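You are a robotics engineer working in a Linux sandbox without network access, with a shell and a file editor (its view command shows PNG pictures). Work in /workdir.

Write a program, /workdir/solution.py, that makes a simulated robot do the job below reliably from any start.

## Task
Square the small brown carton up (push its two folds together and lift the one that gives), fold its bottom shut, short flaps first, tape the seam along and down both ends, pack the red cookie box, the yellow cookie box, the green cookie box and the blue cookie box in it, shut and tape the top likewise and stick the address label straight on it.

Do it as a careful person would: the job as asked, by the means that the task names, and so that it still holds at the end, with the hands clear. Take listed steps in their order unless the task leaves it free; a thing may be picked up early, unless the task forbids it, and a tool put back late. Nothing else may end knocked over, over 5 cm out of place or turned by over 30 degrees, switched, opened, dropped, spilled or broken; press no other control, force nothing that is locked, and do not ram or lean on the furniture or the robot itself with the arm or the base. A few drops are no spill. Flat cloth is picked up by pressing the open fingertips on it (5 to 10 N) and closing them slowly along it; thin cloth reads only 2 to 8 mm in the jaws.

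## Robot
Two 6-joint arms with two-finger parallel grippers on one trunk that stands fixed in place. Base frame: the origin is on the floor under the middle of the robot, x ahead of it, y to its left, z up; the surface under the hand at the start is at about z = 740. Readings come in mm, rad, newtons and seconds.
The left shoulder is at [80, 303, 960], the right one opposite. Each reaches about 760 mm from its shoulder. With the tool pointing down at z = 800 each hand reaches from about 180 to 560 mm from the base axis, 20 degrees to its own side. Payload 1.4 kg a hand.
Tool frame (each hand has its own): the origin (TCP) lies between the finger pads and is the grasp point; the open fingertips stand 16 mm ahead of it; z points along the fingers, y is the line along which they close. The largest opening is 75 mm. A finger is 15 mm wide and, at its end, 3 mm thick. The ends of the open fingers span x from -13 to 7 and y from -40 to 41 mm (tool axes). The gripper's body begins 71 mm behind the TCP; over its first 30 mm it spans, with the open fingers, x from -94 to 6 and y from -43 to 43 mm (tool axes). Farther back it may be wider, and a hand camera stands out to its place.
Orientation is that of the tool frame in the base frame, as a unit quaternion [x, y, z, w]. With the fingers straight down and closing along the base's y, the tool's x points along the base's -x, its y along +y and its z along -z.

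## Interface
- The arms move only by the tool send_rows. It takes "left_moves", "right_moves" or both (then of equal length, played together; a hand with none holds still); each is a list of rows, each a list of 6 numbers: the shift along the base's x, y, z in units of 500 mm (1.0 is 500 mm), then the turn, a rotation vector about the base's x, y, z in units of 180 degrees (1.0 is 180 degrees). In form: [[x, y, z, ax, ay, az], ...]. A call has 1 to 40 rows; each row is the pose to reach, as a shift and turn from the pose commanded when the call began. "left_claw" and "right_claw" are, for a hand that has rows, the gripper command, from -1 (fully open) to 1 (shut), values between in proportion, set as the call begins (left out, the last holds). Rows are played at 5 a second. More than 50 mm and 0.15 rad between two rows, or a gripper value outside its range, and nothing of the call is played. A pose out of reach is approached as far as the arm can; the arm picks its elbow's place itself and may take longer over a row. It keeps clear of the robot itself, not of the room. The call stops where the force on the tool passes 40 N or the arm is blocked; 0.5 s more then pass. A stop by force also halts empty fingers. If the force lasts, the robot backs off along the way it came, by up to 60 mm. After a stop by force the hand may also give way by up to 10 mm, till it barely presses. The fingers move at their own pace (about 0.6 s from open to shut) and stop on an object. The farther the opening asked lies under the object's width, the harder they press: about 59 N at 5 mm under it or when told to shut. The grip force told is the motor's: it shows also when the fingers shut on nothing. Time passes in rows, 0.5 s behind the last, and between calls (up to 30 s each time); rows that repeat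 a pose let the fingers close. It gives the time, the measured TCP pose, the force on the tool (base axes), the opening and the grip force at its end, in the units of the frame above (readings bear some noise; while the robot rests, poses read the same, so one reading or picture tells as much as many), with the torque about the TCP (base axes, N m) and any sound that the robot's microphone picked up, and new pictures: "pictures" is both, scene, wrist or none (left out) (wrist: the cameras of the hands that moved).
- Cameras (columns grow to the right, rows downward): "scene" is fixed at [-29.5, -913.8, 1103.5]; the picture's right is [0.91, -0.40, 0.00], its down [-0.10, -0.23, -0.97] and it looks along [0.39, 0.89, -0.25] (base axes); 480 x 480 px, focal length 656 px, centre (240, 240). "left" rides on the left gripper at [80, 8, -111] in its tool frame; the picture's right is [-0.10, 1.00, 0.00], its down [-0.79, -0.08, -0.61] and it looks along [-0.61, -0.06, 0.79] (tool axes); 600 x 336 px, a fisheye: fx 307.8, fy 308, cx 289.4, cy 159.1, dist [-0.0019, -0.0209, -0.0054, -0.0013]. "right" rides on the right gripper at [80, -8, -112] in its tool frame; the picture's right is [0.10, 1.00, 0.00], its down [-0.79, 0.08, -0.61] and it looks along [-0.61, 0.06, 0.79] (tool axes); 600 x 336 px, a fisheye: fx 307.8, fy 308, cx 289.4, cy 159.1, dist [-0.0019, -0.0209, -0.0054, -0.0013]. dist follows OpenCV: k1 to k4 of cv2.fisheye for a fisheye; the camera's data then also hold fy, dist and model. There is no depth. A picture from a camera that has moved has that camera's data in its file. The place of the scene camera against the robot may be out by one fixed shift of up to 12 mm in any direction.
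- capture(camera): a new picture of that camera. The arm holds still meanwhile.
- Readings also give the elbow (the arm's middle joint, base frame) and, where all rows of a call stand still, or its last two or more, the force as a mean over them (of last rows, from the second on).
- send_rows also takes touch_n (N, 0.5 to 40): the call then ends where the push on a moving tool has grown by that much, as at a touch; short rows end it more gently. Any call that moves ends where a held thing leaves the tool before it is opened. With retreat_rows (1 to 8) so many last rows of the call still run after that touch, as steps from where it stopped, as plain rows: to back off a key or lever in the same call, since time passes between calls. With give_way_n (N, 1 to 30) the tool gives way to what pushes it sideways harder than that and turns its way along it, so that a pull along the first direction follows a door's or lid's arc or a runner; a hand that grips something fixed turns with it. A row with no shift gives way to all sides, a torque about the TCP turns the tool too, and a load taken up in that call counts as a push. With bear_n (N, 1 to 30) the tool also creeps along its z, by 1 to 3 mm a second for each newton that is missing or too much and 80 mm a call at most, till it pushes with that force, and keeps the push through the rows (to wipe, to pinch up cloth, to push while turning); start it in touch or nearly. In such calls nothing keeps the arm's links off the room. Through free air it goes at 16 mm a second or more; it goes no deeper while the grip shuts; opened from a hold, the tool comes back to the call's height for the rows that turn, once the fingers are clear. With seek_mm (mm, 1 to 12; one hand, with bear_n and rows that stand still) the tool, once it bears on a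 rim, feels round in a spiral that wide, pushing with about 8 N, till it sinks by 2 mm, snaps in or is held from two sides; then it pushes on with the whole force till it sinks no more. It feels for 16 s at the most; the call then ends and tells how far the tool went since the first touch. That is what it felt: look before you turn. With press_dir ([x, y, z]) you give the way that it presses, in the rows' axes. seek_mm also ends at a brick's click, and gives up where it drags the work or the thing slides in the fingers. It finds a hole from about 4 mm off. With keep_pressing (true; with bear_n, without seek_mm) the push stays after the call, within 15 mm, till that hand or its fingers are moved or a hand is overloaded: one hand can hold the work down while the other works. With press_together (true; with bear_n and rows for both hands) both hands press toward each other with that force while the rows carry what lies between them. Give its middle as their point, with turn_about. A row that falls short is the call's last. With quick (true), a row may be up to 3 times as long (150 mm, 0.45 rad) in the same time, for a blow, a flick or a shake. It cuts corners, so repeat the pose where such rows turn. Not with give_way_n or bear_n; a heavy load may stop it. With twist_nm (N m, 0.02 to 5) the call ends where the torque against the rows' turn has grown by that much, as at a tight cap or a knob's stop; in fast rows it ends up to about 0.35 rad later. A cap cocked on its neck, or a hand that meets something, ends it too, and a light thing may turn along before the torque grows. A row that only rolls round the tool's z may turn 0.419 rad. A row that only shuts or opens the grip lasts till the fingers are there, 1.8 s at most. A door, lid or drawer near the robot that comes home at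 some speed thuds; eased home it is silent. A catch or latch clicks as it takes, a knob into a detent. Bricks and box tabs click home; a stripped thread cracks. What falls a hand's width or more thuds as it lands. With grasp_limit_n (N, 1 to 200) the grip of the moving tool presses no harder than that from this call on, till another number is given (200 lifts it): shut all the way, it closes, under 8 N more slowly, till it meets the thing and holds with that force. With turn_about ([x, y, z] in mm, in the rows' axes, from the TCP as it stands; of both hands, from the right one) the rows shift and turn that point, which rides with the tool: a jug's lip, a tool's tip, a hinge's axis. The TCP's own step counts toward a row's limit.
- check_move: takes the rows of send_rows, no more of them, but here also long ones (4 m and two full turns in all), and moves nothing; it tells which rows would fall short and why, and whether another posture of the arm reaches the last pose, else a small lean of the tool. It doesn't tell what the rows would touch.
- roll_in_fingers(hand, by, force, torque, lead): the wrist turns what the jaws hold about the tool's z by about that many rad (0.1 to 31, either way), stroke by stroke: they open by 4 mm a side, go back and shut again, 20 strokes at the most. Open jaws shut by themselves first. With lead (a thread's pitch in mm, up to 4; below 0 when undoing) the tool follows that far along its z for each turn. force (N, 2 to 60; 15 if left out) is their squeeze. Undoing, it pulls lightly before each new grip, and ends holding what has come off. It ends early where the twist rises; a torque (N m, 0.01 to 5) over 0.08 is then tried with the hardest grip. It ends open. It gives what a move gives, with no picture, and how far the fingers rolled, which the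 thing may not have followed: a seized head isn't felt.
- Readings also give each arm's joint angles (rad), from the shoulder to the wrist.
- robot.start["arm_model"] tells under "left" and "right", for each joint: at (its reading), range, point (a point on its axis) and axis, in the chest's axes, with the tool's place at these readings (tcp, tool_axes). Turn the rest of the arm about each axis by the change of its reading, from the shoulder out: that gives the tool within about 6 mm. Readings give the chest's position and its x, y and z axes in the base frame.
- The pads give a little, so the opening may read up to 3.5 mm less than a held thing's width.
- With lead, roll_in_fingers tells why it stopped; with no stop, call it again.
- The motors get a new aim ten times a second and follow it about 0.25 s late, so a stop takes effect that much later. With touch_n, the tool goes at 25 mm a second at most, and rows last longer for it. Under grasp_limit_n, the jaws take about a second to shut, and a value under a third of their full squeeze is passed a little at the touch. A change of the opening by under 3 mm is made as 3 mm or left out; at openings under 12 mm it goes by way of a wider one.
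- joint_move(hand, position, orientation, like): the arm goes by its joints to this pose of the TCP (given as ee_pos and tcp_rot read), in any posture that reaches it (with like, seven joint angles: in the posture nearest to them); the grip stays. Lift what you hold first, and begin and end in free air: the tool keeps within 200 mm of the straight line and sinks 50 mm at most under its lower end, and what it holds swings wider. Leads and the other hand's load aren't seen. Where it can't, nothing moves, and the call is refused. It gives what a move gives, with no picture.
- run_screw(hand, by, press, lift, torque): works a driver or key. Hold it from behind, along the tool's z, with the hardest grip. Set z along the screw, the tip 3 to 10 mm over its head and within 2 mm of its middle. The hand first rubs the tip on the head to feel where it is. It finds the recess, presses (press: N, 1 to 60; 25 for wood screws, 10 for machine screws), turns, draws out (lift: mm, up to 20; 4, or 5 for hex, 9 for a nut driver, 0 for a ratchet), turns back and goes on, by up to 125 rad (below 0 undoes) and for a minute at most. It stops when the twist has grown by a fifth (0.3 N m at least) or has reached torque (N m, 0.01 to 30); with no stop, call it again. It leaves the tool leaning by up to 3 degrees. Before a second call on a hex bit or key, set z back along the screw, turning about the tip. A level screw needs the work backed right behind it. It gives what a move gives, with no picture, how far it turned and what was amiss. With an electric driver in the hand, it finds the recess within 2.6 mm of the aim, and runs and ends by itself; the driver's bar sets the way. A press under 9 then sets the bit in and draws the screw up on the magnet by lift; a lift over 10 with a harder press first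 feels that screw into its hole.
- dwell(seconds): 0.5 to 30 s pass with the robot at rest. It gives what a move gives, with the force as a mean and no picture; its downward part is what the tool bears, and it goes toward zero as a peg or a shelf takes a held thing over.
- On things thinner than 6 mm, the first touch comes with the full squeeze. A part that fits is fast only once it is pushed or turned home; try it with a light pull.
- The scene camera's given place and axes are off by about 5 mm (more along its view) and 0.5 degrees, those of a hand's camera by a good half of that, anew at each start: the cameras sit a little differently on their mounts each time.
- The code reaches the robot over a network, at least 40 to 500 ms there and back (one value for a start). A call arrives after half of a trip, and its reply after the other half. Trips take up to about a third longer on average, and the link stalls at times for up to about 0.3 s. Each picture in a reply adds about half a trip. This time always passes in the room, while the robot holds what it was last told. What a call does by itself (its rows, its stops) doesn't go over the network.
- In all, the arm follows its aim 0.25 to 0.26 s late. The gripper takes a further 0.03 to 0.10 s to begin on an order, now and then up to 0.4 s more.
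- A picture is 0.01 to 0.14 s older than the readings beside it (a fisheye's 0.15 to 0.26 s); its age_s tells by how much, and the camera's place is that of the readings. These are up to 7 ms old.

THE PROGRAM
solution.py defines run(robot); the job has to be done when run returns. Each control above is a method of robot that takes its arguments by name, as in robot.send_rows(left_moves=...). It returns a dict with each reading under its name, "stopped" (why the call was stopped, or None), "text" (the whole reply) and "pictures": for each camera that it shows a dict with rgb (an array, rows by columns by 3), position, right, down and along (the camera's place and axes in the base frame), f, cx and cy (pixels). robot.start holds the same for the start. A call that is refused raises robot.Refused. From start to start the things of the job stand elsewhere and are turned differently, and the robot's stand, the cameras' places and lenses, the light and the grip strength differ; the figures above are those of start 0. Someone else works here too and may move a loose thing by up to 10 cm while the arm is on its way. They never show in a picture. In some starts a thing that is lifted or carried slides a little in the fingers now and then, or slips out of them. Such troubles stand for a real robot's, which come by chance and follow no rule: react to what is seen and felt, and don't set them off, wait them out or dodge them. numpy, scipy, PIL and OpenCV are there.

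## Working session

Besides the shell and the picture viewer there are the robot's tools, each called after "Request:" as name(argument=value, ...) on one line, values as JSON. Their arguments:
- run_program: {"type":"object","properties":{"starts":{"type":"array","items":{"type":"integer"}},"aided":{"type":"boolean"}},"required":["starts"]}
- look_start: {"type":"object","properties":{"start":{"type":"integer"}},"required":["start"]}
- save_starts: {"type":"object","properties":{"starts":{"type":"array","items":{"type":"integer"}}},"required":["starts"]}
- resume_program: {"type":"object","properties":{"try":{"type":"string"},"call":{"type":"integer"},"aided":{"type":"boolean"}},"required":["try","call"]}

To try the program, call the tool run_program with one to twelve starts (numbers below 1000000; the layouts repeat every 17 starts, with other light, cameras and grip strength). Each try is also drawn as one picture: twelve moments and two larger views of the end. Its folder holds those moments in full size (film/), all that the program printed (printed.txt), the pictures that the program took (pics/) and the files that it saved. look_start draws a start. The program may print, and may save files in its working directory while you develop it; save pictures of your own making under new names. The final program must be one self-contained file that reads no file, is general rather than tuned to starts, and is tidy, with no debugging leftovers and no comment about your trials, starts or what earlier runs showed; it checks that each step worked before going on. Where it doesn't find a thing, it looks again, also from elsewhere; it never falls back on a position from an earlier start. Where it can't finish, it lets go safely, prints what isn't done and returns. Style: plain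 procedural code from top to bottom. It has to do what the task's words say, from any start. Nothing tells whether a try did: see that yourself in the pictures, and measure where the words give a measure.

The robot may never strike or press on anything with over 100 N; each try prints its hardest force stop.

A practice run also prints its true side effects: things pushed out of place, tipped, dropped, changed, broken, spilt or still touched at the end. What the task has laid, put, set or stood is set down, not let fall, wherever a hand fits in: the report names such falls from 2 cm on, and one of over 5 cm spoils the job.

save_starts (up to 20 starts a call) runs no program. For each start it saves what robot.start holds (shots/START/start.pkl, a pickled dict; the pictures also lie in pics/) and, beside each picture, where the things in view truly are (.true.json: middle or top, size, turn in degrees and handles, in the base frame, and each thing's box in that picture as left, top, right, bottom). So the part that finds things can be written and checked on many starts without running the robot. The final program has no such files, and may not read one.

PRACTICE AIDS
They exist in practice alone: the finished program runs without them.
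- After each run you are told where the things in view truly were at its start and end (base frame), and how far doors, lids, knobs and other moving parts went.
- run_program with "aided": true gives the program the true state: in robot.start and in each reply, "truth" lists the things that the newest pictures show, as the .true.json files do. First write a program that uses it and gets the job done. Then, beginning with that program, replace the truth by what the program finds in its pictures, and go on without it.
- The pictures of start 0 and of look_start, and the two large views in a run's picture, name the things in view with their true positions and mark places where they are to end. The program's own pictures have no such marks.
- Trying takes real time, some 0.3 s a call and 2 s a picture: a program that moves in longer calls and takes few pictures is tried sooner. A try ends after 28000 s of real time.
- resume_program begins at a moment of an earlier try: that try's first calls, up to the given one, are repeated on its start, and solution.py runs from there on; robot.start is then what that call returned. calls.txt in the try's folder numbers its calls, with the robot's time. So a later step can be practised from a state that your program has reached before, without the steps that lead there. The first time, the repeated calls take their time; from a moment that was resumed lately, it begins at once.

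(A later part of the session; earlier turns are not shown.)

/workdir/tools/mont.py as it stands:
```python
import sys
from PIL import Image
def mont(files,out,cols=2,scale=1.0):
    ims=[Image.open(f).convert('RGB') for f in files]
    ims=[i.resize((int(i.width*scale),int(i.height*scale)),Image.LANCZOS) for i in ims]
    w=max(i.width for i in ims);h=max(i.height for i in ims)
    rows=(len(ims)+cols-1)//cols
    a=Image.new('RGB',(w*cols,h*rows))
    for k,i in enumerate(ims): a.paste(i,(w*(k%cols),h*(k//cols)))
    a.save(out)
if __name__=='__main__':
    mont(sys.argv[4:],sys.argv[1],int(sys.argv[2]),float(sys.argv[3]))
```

```bash
cd /workdir && cat m/a_geo.py && cat dev/dev.py tools/mk.py dev/off.py
```

```text
"""Erects, tapes, fills, shuts and labels a small carton with two arms.

Lengths are in mm, forces in N, joint angles in rad and all other angles in degrees.
A pose is (position, axes), a place is (x, y, yaw) and a box is (centre, axes, half size).
"""
import re

import cv2
import numpy as np
from scipy.ndimage import map_coordinates
from scipy.optimize import least_squares
from scipy.spatial.transform import Rotation

HANDS = ('left', 'right')
OTHER = {'left': 'right', 'right': 'left'}
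SIDE = {'left': 1, 'right': -1}
TABLE = 740.
X, Y, Z = np.eye(3)
DOWN = np.diag([-1., 1, -1])


# ---------------------------------------------------------------- geometry

def vec(*values):
    return np.array(values, float)


def length(v):
    return np.linalg.norm(v, axis=-1)


def unit(v):
    return v / length(v)[..., None]


def wrap(angle, period=360):
    return (angle + period / 2) % period - period / 2


def spin(axis, radians):
    """Rotation matrices about one coordinate axis."""
    i, j = (axis + 1) % 3, (axis + 2) % 3
    R = np.zeros(np.shape(radians) + (3, 3))
    R[..., axis, axis] = 1
    R[..., i, i] = R[..., j, j] = np.cos(radians)
    R[..., j, i] = np.sin(radians)
    R[..., i, j] = -R[..., j, i]
    return R


def rx(angle):
    return spin(0, np.radians(angle))


def ry(angle):
    return spin(1, np.radians(angle))


def rz(angle):
    return spin(2, np.radians(angle))


def heading(yaw):
    return rz(yaw)[..., 0]


def yaw_of(v):
    return np.degrees(np.arctan2(v[1], v[0]))


def rotvec(R):
    return Rotation.from_matrix(R).as_rotvec()


def rotation(v):
    return Rotation.from_rotvec(v).as_matrix()


def ori(yaw=0, pitch=0, roll=0):
    """Tool axes: fingers down, then tipped to the left by roll, ahead by pitch and turned by yaw."""
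    return rz(yaw) @ ry(-pitch) @ rx(roll) @ DOWN


def axes(z, x):
    z = unit(z)
    x = unit(x - z * (x @ z))
    return np.c_[x, np.cross(z, x), z]


def tip(point, R):
    """The pose that has the fingertips at this point."""
    return point - 16 * R[:, 2], R


def above(pose, height):
    return pose[0] + Z * height, pose[1]


def behind(pose, distance):
    return pose[0] - pose[1][:, 2] * distance, pose[1]


def spot(place, along=0, across=0, up=0):
    """A point given in the axes of a place on the table."""
    return vec(place[0], place[1], TABLE) + rz(place[2]) @ vec(along, across, up)


def block(place, centre, size):
    return spot(place, *centre), rz(place[2]), vec(*size) / 2


def box_distance(points, box):
    d = np.abs((points - box[0]) @ box[1]) - box[2]
    return length(np.maximum(d, 0)) + np.minimum(d.max(-1), 0)


def between(a, b, s):
    """The pose, with its joint preload, at the fraction s of the way from a to b."""
    return a[0] + (b[0] - a[0]) * s, rotation(rotvec(b[1] @ a[1].T) * s) @ a[1], a[2] + (b[2] - a[2]) * s


# ---------------------------------------------------------------- arm model

LOW = np.radians([-148, -42, 28, -88, 2, -118])
HIGH = np.radians([173, 118, 175, 88, 178, 118])
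JOINT_AXES = (2, 1, 1, 1, 2, 0)
JOINT_ZERO = np.radians([0, 0, 90, 0, 90, 0])
LINKS = np.array([(20, 0, 0), (0, 0, 264), (245, 0, 60), (74, 0, 0), (35.3, 0, 0), (131, 0, -44)])
STIFFNESS = vec(80, 80, 80, 10, 10, 10) * 1000
FRICTION = np.radians([.25, .6, .55, .4, .45, .35])
FINGER = np.array([(16, 2.5, -7), (4, 3.5, -15), (-8, 5, -25), (-18, 9, -35), (-36, 17, -55), (-52, 25, -97),
                   (-65, 25, -97)])


def shoulder(hand):
    return vec(60, 300 * SIDE[hand], 960)


def senses(hand):
    return vec(-SIDE[hand], 1, 1, 1, SIDE[hand], -SIDE[hand])


def frames(hand, q):
    """Poses of the six links and, last, of the tool; q may hold many sets of joint angles."""
    angles = (q - JOINT_ZERO) * senses(hand)
    p, R, out = shoulder(hand), np.eye(3), []
    for k in range(6):
        R = R @ spin(JOINT_AXES[k], angles[..., k])
        out.append((p, R))
        p = p + R @ LINKS[k]
    return out + [(p, R @ ry(90))]


def solve(hand, p, R):
    """Joint angles for a tool pose; beyond its reach the arm comes out stretched, outside its limits."""
    w = p - 166.3 * R[:, 2] - 44 * R[:, 0] - shoulder(hand)
    swing = np.arctan2(w[1], w[0])
    R = spin(2, -swing) @ R
    yaw, pitch = np.arcsin(np.clip(R[1, 2], -1, 1)), np.arctan2(-R[2, 2], R[0, 2])
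    r, z = np.hypot(w[0], w[1]) - 20 - 74 * np.cos(pitch), w[2] + 74 * np.sin(pitch)
    upper, fore = length(LINKS[1:3])
    elbow = np.arccos(np.clip((r * r + z * z - upper ** 2 - fore ** 2) / (2 * upper * fore), -1, 1))
    q2 = np.arctan2(r, z) - np.arctan2(fore * np.sin(elbow), upper + fore * np.cos(elbow))
    q3 = elbow + np.arctan2(60, 245) - np.pi / 2
    rest = (spin(1, pitch) @ spin(2, yaw)).T @ R
    angles = vec(swing, q2, q3, wrap(pitch - q2 - q3, 2 * np.pi), yaw, np.arctan2(rest[2, 1], rest[1, 1]))
    return angles * senses(hand) + JOINT_ZERO


def finger_points(opening, side):
    return np.array([(x, side * (opening / 2 + y), z) for z, thick, back in FINGER for x in (back, 7) for y in (0, thick)])


def hand_balls(opening):
    """Balls (x, y, z, radius) that fill the gripper and its camera, in the tool's axes."""
    balls = [(x, side * (opening + thick) / 2, z, thick / 2) for z, thick, back in FINGER[:-1] for side in (1, -1)
             for x in np.linspace(back + thick / 2, 7 - thick / 2, 2 + int(-back / 40))]
    balls += [(x, y, -77, 13) for x in (-85, -58, -32, -5) for y in (-31, 0, 31)]
    balls += [(-44, 0, z, 31) for z in (-110, -135, -160, -185)]
    return np.array(balls + [(-84, 0, -105, 14), (15, 0, -125, 8), (50, 0, -125, 8), (90, 0, -124, 23)])


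def carried(pose, balls):
    """Balls given in a pose's axes, in the base frame."""
    centres = pose[0][..., None, :] + balls[:, :3] @ np.swapaxes(pose[1], -1, -2)
    return np.concatenate([centres, np.broadcast_to(balls[:, 3:], centres.shape[:-1] + (1,))], -1)


def arm_balls(links):
    """Balls that fill the upper arm, and those that fill the forearm and wrist."""
    upper = carried(links[1], np.array([(0, 0, z, 45) for z in (0, 55, 110, 165, 215, 264)]))
    fore = carried(links[2], np.array([(x, 0, 60, 40) for x in (50, 100, 150, 200, 245)]))
    wrist = carried(links[3], np.array([(40, 0, 40, 36), (74, 0, 60, 38)]))
    return upper, np.concatenate([fore, wrist], -2)


def ball_gap(a, b):
    gaps = length(a[..., :, None, :3] - b[..., None, :, :3]) - a[..., :, None, 3] - b[..., None, :, 3]
    return gaps.min((-1, -2))


import pickle, base64, zlib, time, traceback
np.set_printoptions(precision=1, suppress=True, linewidth=190)
DEV = dict(n=0, T={}, now={}, off=False, fits=[], opt=OPTIONS, resume=RESUME_DATA, saved={}, low={}, views=[], nfit=0)
def fmt(a): return ('%.1f' % a if abs(a) >= 2 else '%.2f' % a) if isinstance(a, (float, np.floating)) else ' '.join(str(a).split()).replace('[ ', '[')
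def log(*a):
    s = '#%d ' % DEV['n'] + ' '.join(map(fmt, a))
    if DEV['off']: print(s)
    else: open('log.txt', 'a').write(s + '\n')
def why(h, q, w=None):
    names = list(SOLID) + ['arm']; g = {k: round(float(clearance(h, q, w, [x for x in names if x != k]))) for k in names}
    return {k: v for k, v in sorted(g.items(), key=lambda x: x[1])[:2]}
def watch(h, pose):
    s = slack(h, pose)
    if s < min(3, DEV['low'].get(h, (9,))[0]): DEV['low'][h] = (s, np.degrees(joints(h, pose)).round())
def show_fit(views, boxes, found):
    ims = []
    for v, (m, e, n, _) in list(zip(views, found))[-(99 if DEV['off'] else 4):]:
        im = v['rgb'].copy(); im[v['open'] < .5] //= 2
        for p in e: cv2.circle(im, np.round(p).astype(int).tolist(), 2, (255, 0, 255), -1)
        for p in pixels(v, mark_points(boxes, m)[0]): cv2.circle(im, np.round(p).astype(int).tolist(), 1, (0, 255, 0), -1)
        ims.append(im)
    DEV['fits'] = ims
    if not DEV['off'] and ims:
        DEV['nfit'] += 1; cv2.imwrite('fit%03d_%02d.jpg' % (DEV['n'], DEV['nfit'] % 100), np.hstack(ims)[..., ::-1])
def _note(r):
    if r.get('truth') is not None:
        DEV['now'] = {t['name'].replace('small brown carton', 'c').replace(' cookie box', '').replace('red tape ', '').replace('address ', '').strip(): {k: v for k, v in t.items() if k != 'box'} for t in r['truth']}; DEV['T'].update(DEV['now'])
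_ask = ask
def keep(): DEV['saved'][-DEV['n'] - 1] = zlib.compress(pickle.dumps(dict(STORES(), n=DEV['n'], T=DEV['T'], step=DEV.get('step'))))
def ask(control, **a):
    if not DEV['off']: keep()
    r = _ask(control, **a); DEV['n'] += 1; _note(r)
    odd = [k + ': ' + str(r[k]) for k in r if not k.startswith(('left_', 'right_', 'chest', 'left joints', 'right joints', 'stop')) and k not in ('t', 'text', 'pictures', 'truth', 'taken')]
    if odd or r['stopped']: log('!', r['stopped'] or '', *odd)
    for h, v in DEV['low'].items(): log('low slack', h, *v)
    DEV['low'] = {}
    return r
_develop = develop
def develop(hand, picture):
    if not DEV['off']: DEV['views'].append((DEV['n'], hand, dict(picture, rgb=cv2.imencode('.png', picture['rgb'])[1]), {k: v for k, v in NOW.items() if k not in ('pictures', 'truth', 'text', 'arm_model')}, dict(DEV['T'])))
    return _develop(hand, picture)
def truth(name):
    t = DEV['T'].get(name)
    return t and '%s%s y%s t%s' % ('' if name in DEV['now'] else '(old)', vec(*t['centre']), t.get('yaw'), t.get('tilt'))
STORES = lambda: {k: v for k, v in globals().items() if k in ('ARM', 'PLACE', 'SOLID', 'CARTON', 'GUN', 'ROOM')}
def run(robot):
    begin(robot); _note(robot.start); first = 0
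    if DEV['resume']:
        st = pickle.loads(zlib.decompress(base64.b64decode(DEV['resume'])))
        for k, v in STORES().items(): v.clear(); v.update(st.get(k, {}))
        DEV['n'] = st['n']; DEV['T'] = {**st['T'], **DEV['T']}; first = DEV['opt'].get('first', st['step'])
    try:
        for k in range(first, len(STEPS) + 1):
            DEV['step'] = k; DEV['saved'][k] = pickle.dumps(dict(STORES(), n=DEV['n'], T=DEV['T'], step=k))
            if k == len(STEPS) or k == DEV['opt'].get('stop'): print('OK to', k, '#', DEV['n']); break
            log('==', k, STEPS[k][0], 't %.0f cpu %.0f' % (NOW['t'], time.process_time())); STEPS[k][1](*STEPS[k][2:])
        if 'probe' in globals(): probe()
    except Exception as e:
        log(traceback.format_exc()[-700:] if not isinstance(e, RuntimeError) else 'FAIL %s %s' % (e, [f.name for f in traceback.extract_tb(e.__traceback__)][1:])); print('FAIL', k, '#', DEV['n'], str(e)[:100])
    keep(); pickle.dump((DEV['saved'], DEV['views'], STORES()), open('state.pkl', 'wb'))
def tplace(name):
    T = DEV['T']
    if name == 'flat':
        if 'c' not in T: return None
        p = vec(*T['c']['centre'][:2], T['c']['yaw']); return vec(*spot(p, 75)[:2], p[2])
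    t = T.get({'leaflet': 'carton leaflet'}.get(name, name))
    return t and vec(*t['centre'][:2], t['yaw'] + 90 * (name in ('label', 'leaflet')))
def miss(name, place):
    t = tplace(name)
    if t is None: return ''
    d = place[:3] - t; d[2] = wrap(d[2], 180 if name in COOKIES else 360); return 'miss ' + fmt(d)
def tcarton():
    T = DEV['T']
    if 'c left wall' not in T or 'c right wall' not in T: return None
    a, b = vec(*T['c left wall']['centre']), vec(*T['c right wall']['centre']); return (a + b) / 2, yaw_of(b - a)
def state(tag='', hands=HANDS):
    T = DEV['now']; o = []
    for h in hands:
        d = where(h)[0] + 16 * where(h)[1][:, 2] - aim(h)[0] - 16 * aim(h)[1][:, 2]
        o.append('%s d%s F%s w%.0f' % (h[0], fmt(d.round().astype(int)), fmt(np.round(NOW[h + '_ft_force']).astype(int)), opening(h)))
    if 'c left wall' in T and 'c right wall' in T: o.append('mid %s y%.0f' % (fmt(tcarton()[0].round().astype(int)), tcarton()[1]))
    if 'c' in T: o.append('t%s' % T['c']['tilt'])
    w = [T[k]['now'] if k != 'c back wall' else 180 - T[k]['now'] for k in ('c left wall', 'c right wall', 'c back wall') if k in T]
    if w: o.append('th%.0f' % w[0])
    o += [k.split()[1][0].upper() + k.split()[2][0] + '%.0f' % T[k]['now'] for k in sorted(T) if 'flap' in k and abs(T[k]['now']) > 2.5 and (abs(T[k]['now'] - 90) > 2.5 or CARTON.get('rim') == 175 or 'top' in k)]
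    if not DEV.get('dry'): log(tag, *o)
def gunstate(tag=''):
    if DEV.get('dry'): return
    p, R = where('right'); G = R @ GUN['grip'][1].T; o = p - G @ GUN['grip'][0]; t = DEV['now'].get('gun'); c = DEV['T']['c inside']
    F = rz(c['yaw'] + 180 * (abs(wrap(c['yaw'] + 90)) < 90)); r = (o + G @ ROLLER - vec(*c['top'][:2], TABLE + CARTON['rim'] + 3)) @ F
    state('%s rol%s e%.0f ln%.0f g%s' % (tag, fmt(r.round().astype(int)), np.degrees(np.arctan2(-G[2, 0], -G[:, 0] @ F[:, 0])), np.degrees(np.arcsin(G[2, 2])),
          t and fmt(((vec(*t['centre']) - o) @ G).round().astype(int)) + '/%s/%s' % (t.get('yaw'), t.get('tilt'))))
# mk.py [try=090_start0 step=3] [stop=5] [probe=file] | final
import sys,glob,pickle,zlib,base64
o=dict(a.split('=') for a in sys.argv[1:] if '=' in a)
src=''.join(open(f).read() for f in sorted(glob.glob('/workdir/m/*.py')))
if 'final' in sys.argv:
    src=''.join(l for l in src.splitlines(True) if not l.rstrip().endswith('#D')).rstrip()+'\n'
else:
    res='None'
    if 'try' in o:
        b=pickle.load(open(f"/workdir/runs/{o['try']}/state.pkl",'rb'))[0]; b=b[int(o['step'])] if 'step' in o else zlib.decompress(b[-1-int(o['call'])])
        res=repr(base64.b64encode(zlib.compress(b)).decode()); print('resume',o['try'],'call',pickle.loads(b)['n'])
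    src+=open('/workdir/dev/dev.py').read().replace('RESUME_DATA',res).replace('OPTIONS',repr({k:int(v) for k,v in o.items() if k in ('stop','first')}))
    if 'probe' in o: src+=open('/workdir/dev/'+o['probe']+'.py').read()
compile(src,'solution.py','exec'); open('/workdir/solution.py','w').write(src)
# offline use: exec(open('/workdir/dev/off.py').read())
import glob,pickle,time,sys,os
for _f in sorted(glob.glob('/workdir/m/*.py')): exec(compile(open(_f).read(),_f,'exec'))
np.set_printoptions(precision=1, suppress=True, linewidth=190)
exec(compile(open('/workdir/dev/dev.py').read().replace('RESUME_DATA','None').replace('OPTIONS','{}'),'dev.py','exec'))
DEV['off']=True
class _R: pass
def setup(s=0):
    r=_R(); r.start=pickle.load(open(f'/workdir/shots/{s}/start.pkl','rb')); begin(r)
setup()
def mont(ims,c=2,s=1,out='/workdir/view/a.png'):
    ims=[cv2.resize(np.ascontiguousarray(i if i.ndim==3 else np.dstack([np.clip(i*255,0,255)]*3)).astype(np.uint8),None,fx=s,fy=s,interpolation=cv2.INTER_AREA) for i in ims]
    ims+=[ims[0]*0]*(-len(ims)%c)
    cv2.imwrite(out,np.vstack([np.hstack(ims[i:i+c]) for i in range(0,len(ims),c)])[...,::-1])
def dq(h,pose): return np.degrees(joints(h,pose)).round()
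def load(t,lo=0,hi=1e9,step=None,call=None):
    saved,raw,st=pickle.load(open(glob.glob(f'/workdir/runs/{t}/state.pkl')[-1],'rb'))
    if step is not None: st=pickle.loads(saved[step])
    if call is not None: st=pickle.loads(zlib.decompress(saved[-1-call]))
    DEV['T']=st.get('T',{})
    for k,v in STORES().items(): v.clear(); v.update(st.get(k,{}))
    out=[]
    for n,h,p,now,T in raw:
        if lo<=n<=hi:
            NOW.update(now); v=develop(h,dict(p,rgb=cv2.imdecode(p['rgb'],1))); v.update(n=n,T=T); out.append(v); DEV['T']=T
    return out
class Dry:
    "a robot that does exactly what it is told"
    def send_rows(self,**a):
        r={k:v for k,v in NOW.items() if k.startswith(('left_','right_','t'))}; r.update(stopped=None,text='')
        for h in HANDS:
            if h+'_moves' in a:
                p,R,_=ARM[h]['sent']; row=np.array(a[h+'_moves'][-1]); p=p+row[:3]*500; R=rotation(row[3:]*np.pi)@R
                r[h+'_ee_pos']=p; r[h+'_tcp_rot']=Rotation.from_matrix(R).as_quat()
                if h in DEV['lastpose']: r[h+'_joint angles']=np.insert(joints(h,DEV['lastpose'][h]),2,0)
            if h+'_claw' in a: r[h+'_opening']=max((1-a[h+'_claw'])*37.5,DEV.get('held',2))
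        o=[]
        for h,L in DEV['track'].items():
            q=np.array([joints(h,p) for p in L]); w=r[h+'_opening']; names=list(SOLID)+['arm']
            g={k:round(float(clearance(h,q,w,[x for x in names if x!=k]).min())) for k in names}
            if len(DEV['track'])==2: g['arm']=round(min(float(ball_gap(*[np.concatenate(body(k,joints(k,DEV['track'][k][i]),r[k+'_opening'])) for k in HANDS]))-25 for i in range(len(L))))
            m=np.degrees(np.minimum(q-LOW,HIGH-q).min(0)); g={k:v for k,v in g.items() if v<DEV.get('thr',15) and k not in DEV.get('mute',())}
            if m.min()<DEV.get('sthr',12) or g: o.append('%s J%d:%.0f %s'%(h[0],m.argmin()+1,m.min(),' '.join('%s=%d'%x for x in g.items())))
        DEV['track']={}
        if o:
            f=[f for f in traceback.extract_stack() if '/m/' in f.filename and 'b_arm' not in f.filename]
            print('  ',f and '%s:%d'%(f[-1].name,f[-1].lineno),' | '.join(o))
        return r
def dry(**k):
    global watch
    ROBOT['link']=Dry(); DEV.update(dry=True,track={},lastpose={},**k)
    def watch(h,pose): DEV['track'].setdefault(h,[]).append(pose); DEV['lastpose'][h]=pose
    for h in HANDS: NOW[h+'_joint angles']=np.insert(joints(h,aim(h)),2,0)
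def scene(s,leaf=(680,50,0)):
    sys.path.insert(0,'/workdir/tools'); from lay import layout
    setup(); T=layout(s)
    for c in COOKIES: t=T[c+' cookie box']; put(c,(*t['centre'][:2],t['yaw']))
    t=T.get('red tape gun',dict(centre=(400,-270),yaw=8)); put('gun',(*t['centre'][:2],t['yaw'])); GUN['home']=PLACE['gun']
    t=T['address label']; put('label',(*t['centre'][:2],t['yaw']+90)); put('leaflet',leaf)
    t=T.get('small brown carton',dict(centre=(430,80),yaw=-90)); put('flat',(*spot((*t['centre'][:2],t['yaw']),75)[:2],t['yaw']))
    SOLID['wall']=[block((0,0,0),(0,800*s,500),(3000,400,1000)) for s in (1,-1)]
    mark_table()
    for h in HANDS: ARM[h].update(aim=home(h)+(0,),sent=home(h)+(0,))
```

```bash
cd /workdir && ls runs | tail -12 && cat tools/l tools/o && tools/l 100_start0 167 200
```

```text
095_start4
096_start4
097_start0
097_start10
097_start5
097_start7
098_start0
098_start4
098_start9
099_start4
100_start0
101_start4
#!/bin/bash
# l TRY FROM [TO]: log lines of calls FROM..TO
awk -v a=${2:-0} -v b=${3:-9999} '{n=substr($1,2)+0} (substr($1,1,1)!="#"||(n>=a&&n<=b))' /workdir/runs/$1/log.txt | cut -c1-${W:-170} | head -${N:-50}
#!/bin/bash
# run an offline script with capped output
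python3 ${1:-/tmp/a.py} 2>&1 | cut -c1-${W:-190} | head -${N:-45}
#167 == 5 taking the tape gun t 316 cpu 0
#169 gun [445.9 -259. 20.8] 0.88 miss [1.9 1. 0.8]
#171 gun [445.8 -261. 19.9] 0.94 miss [1.8 -1. -0.1]
#176 dragged gun [517.1 -309.7 -66.9] [511. -306. 769.] y-66.0 t0
#178 gun [512.3 -309.9 294.2] 0.86 miss [1.3 -3.9 0.2]
#180 gun [512.2 -308.4 -66. ] 0.92 miss [1.2 -2.4 -0. ]
#183 lifted rol[-445 -123 -91] e-0 ln90 g[-3 -2 -2]/-66.0/0 l d[-2 -2 -2] F[0 -1 16] w56 r d[1 0 1] F[0 0 -6] w22 mid [416 -13 865] y-92 t90 th88 Bb90 Fb90 Lb90
#183 == 6 taping the bottom t 350 cpu 2
#184 before rol[-153 -13 -41] e79 ln-2 g[-1 3 1]/-80.0/92 l d[-2 -2 -2] F[-1 -1 15] w56 r d[1 -1 11] F[1 0 -3] w22 mid [416 -13 865] y-92 t90 th88 Bb90 Fb90 Lb90
#187 !  heard: rip
#187 (-114.5, -52, 78, 4.5) rol[-111 -11 -43] e81 ln-2 g[-1 5 1]/-78.0/92 l d[-5 -9 -1] F[-1 0 13] w56 r d[0 4 9] F[-1 -6 -4] w22 mid [416 -12 865] y-92 t90 th88 Bb90 Fb9
#188 (-114.5, -12, 63, 4.5) rol[-110 -11 -4] e66 ln-2 g[0 4 1]/-85.0/92 l d[-5 -9 -1] F[-1 0 13] w56 r d[-2 2 11] F[-2 -4 -3] w22 mid [416 -12 865] y-92 t90 th88 Bb90 Fb9
#189 !  heard: rip
#189 (-95, 11.5, 56, 0, 6) rol[-105 -3 4] e56 ln1 g[0 4 0]/-92.0/89 l d[-3 -4 -2] F[0 1 16] w56 r d[1 -2 -8] F[-1 -3 -2] w22 mid [416 -12 865] y-92 t90 th88 Bb90 Fb90 Lb9
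#190 !  heard: rip
#190 (-55, 11.5, 56, 0, 6) rol[-111 14 -15] e47 ln5 g[1 5 0]/-101.0/85 l d[-3 -4 -2] F[0 -1 16] w56 r d[3 -25 -42] F[-1 -7 -4] w22 mid [416 -12 865] y-92 t90 th88 Bb90 Fb
#192 left off rol[-112 12 -17] e52 ln4 g[1 4 0]/-98.0/86 l d[-4 0 -10] F[-3 -2 -1] w56 r d[0 -11 -35] F[-2 -2 -4] w22 mid [416 18 865] y-91 t90 th88 Bb90 Fb90 Lb90 Rb90
#194 10 rol[-113 10 -15] e49 ln2 g[-1 3 0]/-94.0/88 l d[-5 0 -9] F[2 0 2] w40 r d[1 -4 -25] F[0 -2 -4] w22 mid [421 104 865] y-89 t90 th88 Bb90 Fb90 Lb90 Rb90
#195 90 rol[-115 11 -15] e39 ln1 g[1 1 -2]/-93.0/89 l d[-5 0 -9] F[0 0 1] w40 r d[1 -5 -21] F[-1 -3 -4] w22 mid [420 189 865] y-87 t90 th88 Bb90 Fb90 Lb90 Rb90
#198 !  right hand out of reach, approached as far as the arm can: row 1 (row 1: the arm would meet the other arm; short by 5.0 mm and 0.017 rad)
#198 FAIL a move was stopped (out of reach) ['tape_seam', 'roll', 'move']
```

```bash
cd /workdir && cat m/c_eye.py
```

```text
# ---------------------------------------------------------------- seeing

# Hue, half its range and least saturation, in the plane of log(red / green) and log(green / blue).
TINTS = {'brown': (62, 35, .2), 'tape': (58, 15, .6), 'red': (0, 32, .33), 'yellow': (85, 16, .48),
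         'green': (135, 37, .24), 'blue': (225, 40, .22)}


def ramp(x):
    return np.clip(.5 + x, 0, 1).astype(np.float32)


def project(view, points):
    """Pixels of points given in the camera's axes; far outside the picture for those it cannot see."""
    r = np.hypot(points[..., 0], points[..., 1]) + 1e-9
    angle = np.arctan2(r, points[..., 2])
    bent = np.where(angle < 1.3, angle * np.polyval(np.r_[view['dist'][::-1], 1], angle ** 2), 9) / r
    return points[..., :2] * bent[..., None] * (view['f'], view['fy']) + (view['cx'] - .5, view['cy'] - .5)


def eye(view):
    """True pose of the camera that took a view."""
    p, R = pose_at(view['hand'], view['q'])
    mount = ARM[view['hand']]['mount']
    return p + R @ (view['seat'][0] + mount[:3]), R @ rotation(mount[3:]) @ view['seat'][1]


def pixels(view, points):
    p, R = eye(view)
    return project(view, (points - p) @ R)


def sample(plane, at):
    return map_coordinates(plane, [at[..., 1], at[..., 0]], order=1)


def develop(hand, picture):
    """A view: the picture split into colour shares, with a mask of where the robot does not hide the scene."""
    q = read_joints(hand)
    p, R = frames(hand, q)[-1]
    seat = (picture['position'] - p) @ R, R.T @ axes(vec(*picture['along']), vec(*picture['right']))
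    view = dict(picture, hand=hand, q=q, seat=seat)
    rgb = cv2.GaussianBlur(picture['rgb'].astype(np.float32), (0, 0), .7)
    hidden = (cv2.blur(rgb.max(2), (5, 5)) < 14).astype(np.uint8)
    plate = np.array([(x, y, z) for x in (-75, 7) for y in (-43, 43) for z in (-70, -88)])
    for corners in (finger_points(opening(hand), 1), finger_points(opening(hand), -1), plate):
        lines = np.linspace(corners[:, None], corners[None], 5).reshape(-1, 3)
        at = project(view, (lines - seat[0]) @ seat[1])
        cv2.fillConvexPoly(hidden, cv2.convexHull(at.astype(np.int32)), 1)
    p, R = eye(view)
    for ball in np.concatenate(body(OTHER[hand], read_joints(OTHER[hand]))):
        centre = (ball[:3] - p) @ R
        cv2.circle(hidden, project(view, centre).astype(int).tolist(), int(view['f'] * (ball[3] + 6) / length(centre)), 1, -1)
    view['open'] = 1 - cv2.dilate(hidden, np.ones((15, 15), np.uint8)).astype(np.float32)
    tint = -np.diff(np.log(rgb + 4), axis=2)
    dull = (length(tint) < .35) & (view['open'] > 0)
    light = np.log(rgb.mean(2) + 4)
    cast, level = (.7 * np.median(tint[dull], 0), np.percentile(light[dull], 60)) if dull.sum() > 3000 else (0, 4.8)
    hue, saturation = yaw_of((tint - cast).T).T, length(tint - cast)
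    for name, (middle, width, least) in TINTS.items():
        view[name] = ramp((width - np.abs(wrap(hue - middle))) / 6) * ramp((saturation - least) / .2)
    view.update(grey=ramp((.22 - saturation) / .2), pale=ramp((light - level + .2) / .5), light=light)
    return view


def look(hand):
    return develop(hand, ask('capture', camera=hand)['pictures'][hand])


def viewpoints(hand, target, wish, spread, room=30):
    """Joint angles, well clear of everything, that put the camera near the point wish with the target in sight."""
    dice = np.random.default_rng(0)
    found = []
    for at in wish + dice.normal(0, spread, (500, 3)) * dice.uniform(.2, 1, (500, 1)):
        ray = ry(-dice.uniform(18, 27)) @ rx(dice.uniform(-18, 18))
        R = axes(target - at, dice.normal(size=3)) @ ray.T
        q = joints(hand, (at - R @ vec(80, 0, -112), R))
        if np.minimum(q - LOW, HIGH - q).min() > .1:
            found.append(np.r_[q, length(at - wish)])
    found = np.array(found).reshape(-1, 7)
    found = found[clearance(hand, found[:, :6], 75) > room]
    return found[:, :6], found[:, 6]


def look_from(hand, target, offset, spread=60):
    """Views of the target from about this offset: one, or none if the arm cannot get there."""
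    qs, miss = viewpoints(hand, target, target + offset, spread)
    cost = miss + 25 * length(qs - read_joints(hand))
    for q in qs[np.argsort(cost)[:3]]:
        if route(hand, joints(hand, aim(hand)), q, 75, 12):
            travel(hand, pose_at(hand, q), jaw=75, hold=1)
            return [look(hand)]
    return []


def first_hit(origin, points, boxes):
    """For the rays from origin through the points: the first box met (-1 for none), and how far along (1 = the point)."""
    reach = np.full((len(boxes) + 1, len(points)), 1e9)
    for k, (centre, R, half) in enumerate(boxes):
        start, step = (origin - centre) @ R, (points - origin) @ R + 1e-9
        a, b = (-half - start) / step, (half - start) / step
        near, far = np.minimum(a, b).max(1), np.maximum(a, b).min(1)
        reach[k + 1] = np.where((near < far) & (near > 0), near, np.inf)
    return reach.argmin(0) - 1, reach.min(0)


def edge_marks(boxes):
    """Points every 7 mm along the edges of boxes: box number, place in the box and the edge's axis."""
    marks = []
    for k, (_, _, half) in enumerate(boxes):
        for axis in np.flatnonzero(half > 8):
            for s in np.linspace(-1, 1, int(half[axis] / 3.5) + 2)[1:-1]:
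                marks += [(k, *np.roll((s, a, b), axis), axis) for a in (-1, 1) for b in (-1, 1)]
    return np.array(marks)


def mark_points(boxes, marks):
    centre, R, half = (np.array(part)[marks[:, 0].astype(int)] for part in zip(*boxes))
    along = R[np.arange(len(R)), :, marks[:, 4].astype(int)]
    return centre + np.einsum('nij,nj->ni', R, marks[:, 1:4] * half), along


def find_outline(view, colour, boxes, others, marks, search):
    """Pair the marks on the boxes' outline with the nearby edge of that colour in the view.

    Gives the marks that found an edge, its pixels, its normals, and how many marks were in sight.
    """
    p, _ = eye(view)
    points, along = mark_points(boxes, marks)
    aside = unit(np.cross(along, points - p)) * .4
    hits = [first_hit(p, points + s * aside, boxes + others)[0] for s in (1, -1)]
    plus, minus = [(hit >= 0) & (hit < len(boxes)) for hit in hits]
    at = pixels(view, points)
    keep = (plus != minus) & (sample(view['open'], at) > .99)
    marks, points, along, aside, at = (v[keep] for v in (marks, points, along, aside * np.where(plus, -1, 1)[:, None], at))
    normal = unit(pixels(view, points + along) - at) @ [[0, 1], [-1, 0]]
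    normal *= np.sign(((pixels(view, points + aside) - at) * normal).sum(1))[:, None]
    steps = np.arange(-search - 3, search + 3.1, .5)
    line = at[:, None] + normal[:, None] * steps[:, None]
    share, seen = sample(view[colour], line), sample(view['open'], line) > .99
    drop = (share[:, :-12] + share[:, 3:-9] - share[:, 9:-3] - share[:, 12:]) / 2 * seen[:, :-12] * seen[:, 12:]
    steps = steps[6:-6]
    best = (drop * (1 - .3 * np.abs(steps) / search)).argmax(1)
    peak = drop[np.arange(len(drop)), best]
    weight = np.maximum(drop - .6 * peak[:, None], 0) * (np.abs(steps - steps[best, None]) < 3) + 1e-9
    edge = at + normal * (weight @ steps / weight.sum(1))[:, None]
    good = peak > .5
    return marks[good], edge[good], normal[good], len(good)


def fit(views, colour, shape, start, spread, cover, searches=(22, 12, 6, 4)):
    """Fit the numbers x of shape(x), a list of boxes, to the outline of a colour in the views.

    cover(x) lists the boxes that may hide them. Gives x and the share of the outline in sight
    that was found where it should be.
    """
    x = start = vec(*start)
    marks = edge_marks(shape(x))
    for search in searches:
        boxes = shape(x)
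        found = [find_outline(view, colour, boxes, cover(x), marks, search) for view in views]

        def misses(x):
            boxes = shape(x)
            return np.concatenate([((pixels(view, mark_points(boxes, m)[0]) - edge) * normal).sum(1)
                                   for view, (m, edge, normal, _) in zip(views, found)])

        def cost(x):
            miss = misses(x)
            return np.r_[miss / (1 + (6 * miss / search) ** 2) ** .35, 4 * (x - start) / spread]

        x = least_squares(cost, x, x_scale=spread, max_nfev=6).x
    show_fit(views, shape(x), found)  #D
    return x, (np.abs(misses(x)) < 2).sum() / max(sum(f[3] for f in found), 20)


def locate(views, pattern, centre, radius, yaws):
    """Best place for a pattern, and its score from -1 to 1.

    Each part of the pattern is (colour, height, weight, along, across, length, width): a patch that has
    the colour or, with a negative weight, lacks it.
    """
    cell = 4
    half = int(max(np.hypot(abs(u) + a / 2, abs(n) + b / 2) for *_, u, n, a, b in pattern) / cell) + 2
    steps = np.arange(-radius // cell - half, radius // cell + half + 1) * cell
    grid = np.stack(np.meshgrid(centre[0] + steps, centre[1] + steps, [TABLE], indexing='ij'), -1)[:, :, 0]
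    rays = [eye(view)[0] - grid for view in views]
    weights = [(300 ** 2 * ray[..., 2] / length(ray) ** 3).astype(np.float32) ** 2 for ray in rays]
    votes = {}
    for height in {part[1] for part in pattern}:
        at = [pixels(view, grid + Z * height).astype(np.float32) for view in views]
        seen = [cv2.remap(view['open'], a, None, cv2.INTER_LINEAR) * w for view, a, w in zip(views, at, weights)]
        for colour in {part[0] for part in pattern if part[1] == height}:
            shares = [cv2.remap(view[colour], a, None, cv2.INTER_LINEAR) for view, a in zip(views, at)]
            votes[colour, height] = sum((2 * share - 1) * s for share, s in zip(shares, seen)) / (sum(seen) + .003)
    best = (None, -2)
    for yaw in yaws:
        kernels = {key: np.zeros((2 * half + 1,) * 2, np.float32) for key in votes}
        for colour, height, weight, u, n, a, b in pattern:
            patch = np.stack(np.mgrid[u - a / 2 + 1:u + a / 2:2, n - b / 2 + 1:n + b / 2:2], -1).reshape(-1, 2)
            index = np.round(patch @ rz(yaw)[:2, :2].T / cell).astype(int) + half
            np.add.at(kernels[colour, height], tuple(index.T), weight / len(patch))
        score = sum(cv2.matchTemplate(votes[key], kernels[key], cv2.TM_CCORR) for key in votes)
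        i, j = np.unravel_index(score.argmax(), score.shape)
        if score[i, j] > best[1]:
            best = vec(*grid[i + half, j + half, :2], yaw), score[i, j]
    return best[0], best[1] / sum(abs(part[2]) for part in pattern)
```

```bash
cd /workdir && cat m/d_find.py
```

```text
# ---------------------------------------------------------------- finding the things

COOKIES = ('red', 'yellow', 'green', 'blue')
SURE = .42


def flat_carton(place):
    """Boxes of the flat carton; the place is its middle, and its yaw points to the fold that gives."""
    boxes = [block(place, (u, 0, z), size) for u, z, size in (
        (-75, 1.5, (194, 250, 3)), (75, 9.7, (194, 250, 3)), (-75, 3, (200, 100, 6)), (75, 8.2, (200, 100, 6)))]
    return boxes + [(spot(place, u, 0, z), rz(place[2]) @ ry(-2), vec(72, 122, 1.5)) for u, z in ((-100, 7.1), (100, 4.1))]


def leaflet(place):
    """The leaning leaflet with its prop; the place is its middle, and its yaw points to its back."""
    return [(spot(place, 0, 0, 133), rz(place[2]) @ ry(36), vec(6, 215, 168)), block(place, (50, 0, 65), (100, 430, 130))]


def blocks(*parts):
    return lambda place: [block(place, centre, size) for centre, size in parts]


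def red_of_gun(place):
    hub = [(spot(place, 35, 8, 55), rz(place[2] + yaw), vec(36.5, 15.1, 1)) for yaw in range(0, 180, 45)]
    return hub + [block(place, (-91, -18, 29), (124, 22, 26))]


# How each thing looks: a pattern of patches to locate it, the colour and shape to fit, its other parts, its bulk.
KINDS = {
    'flat': dict(pattern=[('brown', 8, 2, 0, 0, 350, 250)] + [('brown', 8, -.2, 195 * s, 0, 30, 250) for s in (1, -1)]
                 + [('brown', 8, -.2, 0, 145 * s, 350, 30) for s in (1, -1)],
                 colour='brown', shape=flat_carton, rest=blocks(), bulk=blocks(((0, 0, 6), (350, 250, 12)))),
    'gun': dict(pattern=[('red', 35, 2, -91, -18, 120, 20), ('red', 56, 2, 35, 8, 52, 52), ('red', 35, -.3, -175, -18, 20, 20)]
                + [('brown', 56, .3, 35 + u, 8 + n, 14, 14) for u, n in ((46, 0), (-46, 0), (0, 46), (0, -46))],
                colour='red', shape=red_of_gun, rest=blocks(((28, 8, 27), (124, 90, 53))),
                bulk=blocks(((-88, -18, 22), (132, 26, 44)), ((30, 8, 29), (122, 112, 58)), ((118, -35, 29), (72, 60, 58)))),
    'label': dict(pattern=[('pale', 75, 3, 0, 0, 112, 74), ('pale', 75, -1, 71, 0, 22, 110)]
                  + [('pale', 75, -1, 14, 49 * s, 88, 16) for s in (1, -1)] + [('grey', 75, 1, 26, 0, 116, 116)],
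                  colour='pale', shape=blocks(((0, 0, 75), (114, 76, .2))), rest=blocks(),
                  bulk=blocks(((26, 0, 37), (118, 120, 75)), ((0, 0, 75), (114, 76, 2)))),
    'leaflet': dict(pattern=[('brown', z, w, u, n, 30, b) for z, u, row in ((190, 41, (155, 50, -55, -160)), (115, -13, (155, 50, -55)),
                                                                          (40, -68, (102, -104)))
                             for middle in row for w, n, b in ((1, middle, 50), (-.4, middle - 55, 16), (-.4, middle + 55, 16))],
                    bulk=leaflet),
    **{name: dict(pattern=[('grey', 38, 1.5, 0, 0, 44, 26)] + [(name, 38, 1, u, n, 10, 14) for u in (-28, 28) for n in (-18, 18)]
                  + [('brown', 38, .4, 39 * s, 0, 4, 48) for s in (1, -1)]
                  + [(name, 38, -.4, 0, 34 * s, 60, 8) for s in (1, -1)],
                  colour=name, shape=blocks(((0, 0, 19), (70, 54, 38))),
                  rest=blocks(((38.6, 0, 19), (7, 54, 38)), ((-38.6, 0, 19), (7, 54, 38))),
                  bulk=blocks(((0, 0, 19), (84, 54, 38)))) for name in COOKIES},
}


def put(name, place):
    PLACE[name] = vec(place[0], place[1], wrap(place[2]))
    SOLID[name] = KINDS[name]['bulk'](place)


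def around(name):
    """Boxes of all other things."""
    return [box for other in set(SOLID) - {name, 'table', 'unknown', 'wall'} for box in SOLID[other]]


def confirm(name, views, place):
    """Fit a thing to the views from about this place and note where it is; False if it does not show."""
    kind = KINDS[name]
    share = 1
    if 'shape' in kind:
        place, share = fit(views, kind['colour'], kind['shape'], place, vec(10, 10, 10), lambda x: kind['rest'](x) + around(name))
    log(name, place, share, miss(name, place))  #D
    if share > SURE:
        put(name, place)
    return share > SURE


def find(name, views, centre, radius, yaws=range(0, 360, 5)):
    place, score = locate(views, KINDS[name]['pattern'], centre, radius, yaws)
    if score < .45: log('weak', name, place, score)  #D
    return score > .2 and confirm(name, views, place)


def calibrate(views, place):
    """Find the joint offsets and camera mounts with which all views agree on the flat carton."""
    def shape(x):
        for hand, part in zip(HANDS, x[3:].reshape(2, -1)):
            q = solve(hand, vec(350, 300 * SIDE[hand], 850), DOWN)
            base = frames(hand, q)[-1][0] - frames(hand, q + part[:6])[-1][0] + part[12:]
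            ARM[hand].update(offset=part[:6].copy(), mount=part[6:12].copy(), base=base)
        return flat_carton(x)

    per_arm = np.r_[np.radians([.7, .7, .7, 2.5, 2.5, 2.5]), 2, 2, 2, np.radians([.3, .3, .3]), 2.5, 2.5, 2.5]
    x, share = fit(views, 'brown', shape, np.r_[place, np.zeros(30)], np.r_[30, 30, 8, per_arm, per_arm],
                   lambda x: SOLID['trunk'], (45, 25, 12, 6, 4))
    shape(x)
    for hand in HANDS:
        ARM[hand]['aim'] = where(hand) + (0,)
    return x[:3], share


def right_way_round(views, place):
    """The flat carton's place or its half turn, whichever has the dark slots between the upper flaps."""
    def slot_light(place):
        points = np.array([[spot(place, u, s * n, 10) for u in range(-33, -16, 2)] for s in (1, -1) for n in range(58, 118, 6)])
        lines = np.concatenate([sample(view['light'], at)[sample(view['open'], at).min(1) > .99]
                                for view in views for at in [pixels(view, points)]])
        return (lines.min(1) - lines.max(1)).sum() / (len(lines) + 1)

    return min((place, place + (0, 0, 180)), key=slot_light)


def sweep(hand):
    """Views of this hand's side of the table from high up."""
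    views = []
    for swing, reach, yaw in ((25, 270, 95), (25, 270, 25), (-5, 260, -5), (-5, 400, -5), (-35, 400, -35), (-45, 280, -45)):
        travel(hand, (shoulder(hand) + heading(SIDE[hand] * swing) * reach + Z * 5, ori(SIDE[hand] * yaw)), jaw=75, hold=1)
        views.append(look(hand))
    return views


def sight(name, yaws=range(0, 360, 5)):
    """Look at a thing again: from near by, from elsewhere and at last all over the table."""
    target = spot(PLACE[name])
    hand = min(HANDS, key=lambda h: length(target - shoulder(h)))
    views = []
    for turn in (0, 60, -60):
        views += look_from(hand, target, heading(yaw_of(shoulder(hand) - target) + turn) * 130 + Z * 300)
        if views and find(name, views, target, 150, yaws):
            return PLACE[name]
    for hand in HANDS:
        travel(OTHER[hand], home(OTHER[hand]))
        for x, y in ((300, 430), (520, 350), (520, 80), (330, 120)):
            views += look_from(hand, vec(x, y * SIDE[hand], TABLE), vec(-100, 0, 330))
    if find(name, views, (400, 50), 640, yaws):
        return PLACE[name]
    raise RuntimeError(f'the {name} was not found')


def survey():
    """Look the table over, calibrate both arms on the flat carton and note where everything lies."""
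    SOLID['unknown'] = [block((0, 0, 0), (0, 0, 45), (3000, 3000, 90))]
    SOLID['unknown'] += [leaflet((*heading(yaw)[:2] * 620, yaw))[0] for yaw in (-20, 15, 50)]
    SOLID['wall'] = [block((0, 0, 0), (0, 800 * s, 500), (3000, 400, 1000)) for s in (1, -1)]
    views = []
    for hand in reversed(HANDS):
        travel(OTHER[hand], home(OTHER[hand]))
        views += sweep(hand)
    place, score = locate(views, KINDS['flat']['pattern'], (400, 100), 320, range(0, 180, 4))
    if score < .3:
        raise RuntimeError('the flat carton was not found')
    middle = spot(place)
    for hand in HANDS:
        qs = np.concatenate([viewpoints(hand, middle, middle + heading(yaw) * 150 + Z * 290, 70)[0] for yaw in range(0, 360, 72)])
        chosen = [read_joints(hand)]
        for _ in range(9):
            chosen.append(qs[length((qs[:, None] - chosen) * (1, 1, 1, 1, 1, .5)).min(1).argmax()])
        for q in sorted(chosen[1:], key=lambda q: q[5]):
            if route(hand, joints(hand, aim(hand)), q, 75, 20):
                travel(hand, pose_at(hand, q), hold=1)
                views.append(look(hand))
        travel(hand, home(hand))
    place, share = calibrate(views, right_way_round(views, calibrate(views, place)[0]))
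    log('cal', place, share, miss('flat', place))  #D
    for h in HANDS: log(h, np.degrees(ARM[h]['offset']), ARM[h]['base'], ARM[h]['mount'][:3], np.degrees(ARM[h]['mount'][3:]))  #D
    put('flat', place)
    for name in ('leaflet', 'gun', 'label') + COOKIES:
        PLACE[name] = place
        if not find(name, views, (400, 50), 640):
            sight(name)
    del SOLID['unknown']
    mark_table()


def mark_table():
    """Note the part of the table that may be used: it runs along the leaflet, from the label's end to the left."""
    points = np.array([spot(place) - spot(PLACE['leaflet']) for place in PLACE.values()]) @ rz(PLACE['leaflet'][2])
    depth, right = 30 - points[:, 0].min(), points[:, 1].min()
    ROOM['top'] = block(PLACE['leaflet'], (-depth / 2, right + 470, 0), (depth, 1020, 2000))
    GUN['home'] = PLACE['gun']


def on_table(place):
    return -box_distance(spot(place), ROOM['top'])
```

```bash
cd /workdir && cat m/f_cookie.py; cat dev/d1.py; ls runs/100_start0/ runs/100_start0/pics
```

```text
# ---------------------------------------------------------------- moving cookie boxes about

PACK_PITCH = -8


def cookie_pose(place, turn, pitch, roll=0):
    return tip(spot(place, up=21), ori(place[2] + turn, pitch, roll))


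def cookie_grips(hand, name, place, pitches=(PACK_PITCH, 5, 18, 30, 40, 50, 60), rolls=(0, 8, -8, 16, -16, 24, -24, 32, -32), spare=4):
    """The (turn, pitch, roll) with which a hand can take a cookie box at this place, plain ones first."""
    for style in [(turn, pitch, roll) for roll in rolls for pitch in pitches for turn in (0, 180)]:
        pose = cookie_pose(place, *style)
        if fits(hand, (pose, above(pose, 45)), 75, (name, 'arm'), spare + 1, spare):
            yield style


def take_cookie(hand, name, style):
    """Grasp and lift a cookie box; False if it has moved or did not come along."""
    travel(hand, above(cookie_pose(PLACE[name], *style), 45), jaw=75, hold=1)
    if not confirm(name, [look(hand)], PLACE[name]):
        sight(name)
        return False
    pose = cookie_pose(PLACE[name], *style)
    go(hand, above(pose, 30), pose, step=15, hold=1)
    if grip(hand, 0, 15) > 46:
        go(hand, above(cookie_pose(PLACE[name], *style), 50), step=20)
    log('took', name, style, opening(hand), truth(name))  #D
    if not 46 < opening(hand) < 58:
        grip(hand, 75)
        go(hand, above(pose, 45))
        sight(name)
        return False
    R = ori(0, style[1])
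    ARM[hand]['load'] = np.array([(*(vec(u, n, -2) @ R + 16 * Z), 22) for u in (-26, 0, 26) for n in (-11, 11)])
    del SOLID[name]
    return True


def drop_load(hand):
    ARM[hand]['load'] = np.zeros((0, 4))


def free_places(name):
    """Places on the table with room for a cookie box, those near the left hand first."""
    places = np.random.default_rng(0).uniform((200, -250, 0), (720, 535, 180), (4000, 3))
    centres = np.c_[places[:, :2], np.full(len(places), TABLE + 10)]
    places = places[np.min([box_distance(centres, box) for box in around(name)], 0) > 66]
    return sorted((place for place in places if on_table(place) > 20), key=lambda place: length(place[:2] - (410, 430)))


def carry_plans(name, wishes):
    """Ways to carry a cookie box, as (hand, grip, new place, pose there), for each (hand, test of a place) in turn."""
    for hand, wanted in wishes:
        styles = list(cookie_grips(hand, name, PLACE[name]))
        for place in filter(wanted, free_places(name) if styles else []):
            for style in styles[:4]:
                for end in cookie_grips(hand, name, place, style[1:2], (0,), 7):
                    yield hand, style, place, cookie_pose(place, *end)


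def packable(name, place, spare):
    return any(cookie_grips('left', name, place, (PACK_PITCH,), (0, 8, -8), spare))


def rearrange(name, good):
    """Carry a cookie box, if need be from one hand to the other, until good(place, margin) holds."""
    def handy(place):
        return any(cookie_grips('left', name, place, rolls=(0,), spare=8))

    for _ in range(6):
        if good(PLACE[name], 0):
            return
        wishes = [('left', lambda place: good(place, 12) and packable(name, place, 7)), ('left', lambda place: good(place, 12))]
        plan = next(carry_plans(name, wishes + [(hand, handy) for hand in HANDS if not handy(PLACE[name])]), None)
        if plan is None:
            break
        hand, style, place, pose = plan
        log('carry', name, PLACE[name], hand, style, place)  #D
        travel(OTHER[hand], home(OTHER[hand]))
        if take_cookie(hand, name, style):
            travel(hand, above(pose, 45))
            go(hand, above(pose, 1), step=12, hold=1)
            grip(hand, 75)
            drop_load(hand)
            put(name, place)
            go(hand, above(pose, 45), hold=1)
            if not confirm(name, [look(hand)], place):
                sight(name)
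    raise RuntimeError(f'the {name} cookie box could not be moved to a good place')


def make_room(zone):
    """Move the cookie boxes out of these boxes, to where the left hand gets at them."""
    def good(place, margin):
        return (min(box_distance(spot(place, u), box) for box in zone for u in (-18, 18)) > 27 + margin
                and place[1] > 180 + 8 * margin and any(cookie_grips('left', name, place)))

    for name in sorted(COOKIES, key=lambda name: -PLACE[name][1]):
        rearrange(name, good)


exec(open('/workdir/dev/off.py').read())
def sight(n,*a): return PLACE[n]
def confirm(*a): return True
def look(h): return None
def find(*a): return 1
def fit(views,c,shape,start,*a): return vec(*start),1
def truth(n): return ''
LEAF={0:(650,85,-3),1:(740,50,0),3:(690,50,0),4:(820,100,0),5:(758,156,0),6:(720,0,0),7:(676,-30,0),8:(810,50,0),9:(713,125,0),10:(670,50,0),11:(770,50,0),12:(800,50,0),13:(650,-76,0),14:(720,50,0),15:(800,43,5),16:(830,100,0)}
runs/100_start0/:
calls.txt
film
film.png
fit169_01.jpg
fit171_02.jpg
fit178_03.jpg
fit180_04.jpg
log.txt
pics
printed.txt
solution.py
state.pkl

runs/100_start0/pics:
202_right.json
202_right.png
204_right.json
204_right.png
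212_right.json
212_right.png
214_right.json
214_right.png
220_left.json
220_left.png
221_right.json
221_right.png
226_left.json
226_left.png
```

```bash
cd /workdir && python3 tools/mont.py view/a.png 2 1 runs/100_start0/pics/220_left.png runs/100_start0/pics/221_right.png
```

```text
(no output)
```

View /workdir/view/a.png

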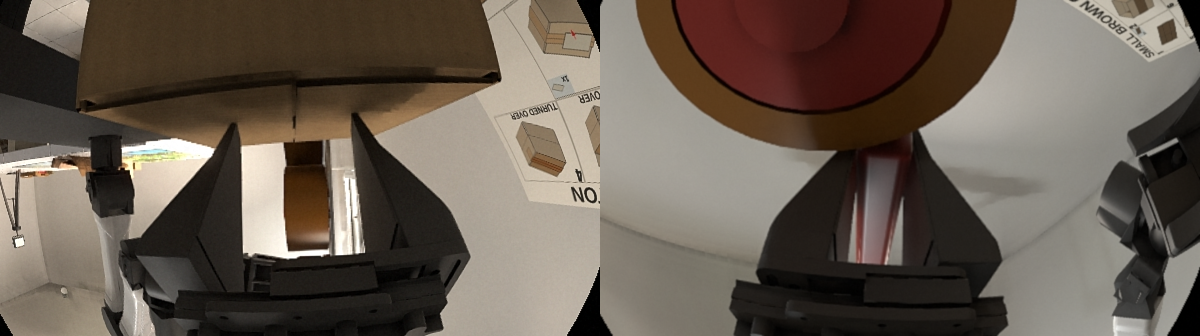

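```bash
cd /workdir && ls runs/069_start0 runs/069_start0/pics runs/069_start0/film runs/073_start0/pics runs/076_start0/pics 2>&1 | tr '\n' ' '; cat tools/z.py
```

```text
runs/069_start0: calls.txt film film.png pics printed.txt solution.py state.pkl  runs/069_start0/film: 00_239s.png 01_239s.png 02_253s.png 03_253s.png 04_267s.png 05_267s.png 06_271s.png 07_271s.png 08_279s.png 09_279s.png 10_279s.png 11_279s.png  runs/069_start0/pics: 187_scene.json 187_scene.png 192_scene.json 192_scene.png  runs/073_start0/pics: 219_right.json 219_right.png 219_scene.json 219_scene.png 223_scene.json 223_scene.png 224_scene.json 224_scene.png 225_scene.json 225_scene.png 226_scene.json 226_scene.png 227_scene.json 227_scene.png 228_left.json 228_left.png 229_right.json 229_right.png 229_scene.json 229_scene.png 230_scene.json 230_scene.png 231_scene.json 231_scene.png 232_scene.json 232_scene.png 233_left.json 233_left.png 234_right.json 234_right.png  runs/076_start0/pics: 217_right.json 217_right.png 217_scene.json 217_scene.png 222_scene.json 222_scene.png 223_scene.json 223_scene.png 224_scene.json 224_scene.png 225_scene.json 225_scene.png 226_scene.json 226_scene.png import sys,glob
from PIL import Image
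import numpy as np
# z.py [-t TRY] name cx cy half ... : zoomed crops side by side
a=sys.argv[1:]; t='*'
if a[0]=='-t': t=a[1]+'*'; a=a[2:]
d=sorted(glob.glob('/workdir/runs/'+t))[-1]; ims=[]
for i in range(0,len(a),4):
    f=(glob.glob(d+'/pics/'+a[i]+'*.png')+glob.glob(d+'/film/'+a[i]+'*.png'))[0]; x,y,h=map(int,a[i+1:i+4])
    im=Image.open(f).convert('RGB').crop((x-h,y-h,x+h,y+h)).resize((480,480),Image.BICUBIC)
    ims.append((255*(np.asarray(im)/255.)**0.65).astype(np.uint8))
Image.fromarray(np.hstack(ims)).save('/workdir/view/a.png')
```

```bash
cd /workdir && python3 tools/mont.py view/a.png 2 1 runs/073_start0/pics/228_left.png runs/073_start0/pics/234_right.png runs/073_start0/pics/233_left.png runs/076_start0/pics/217_right.png
```

```text
(no output)
```

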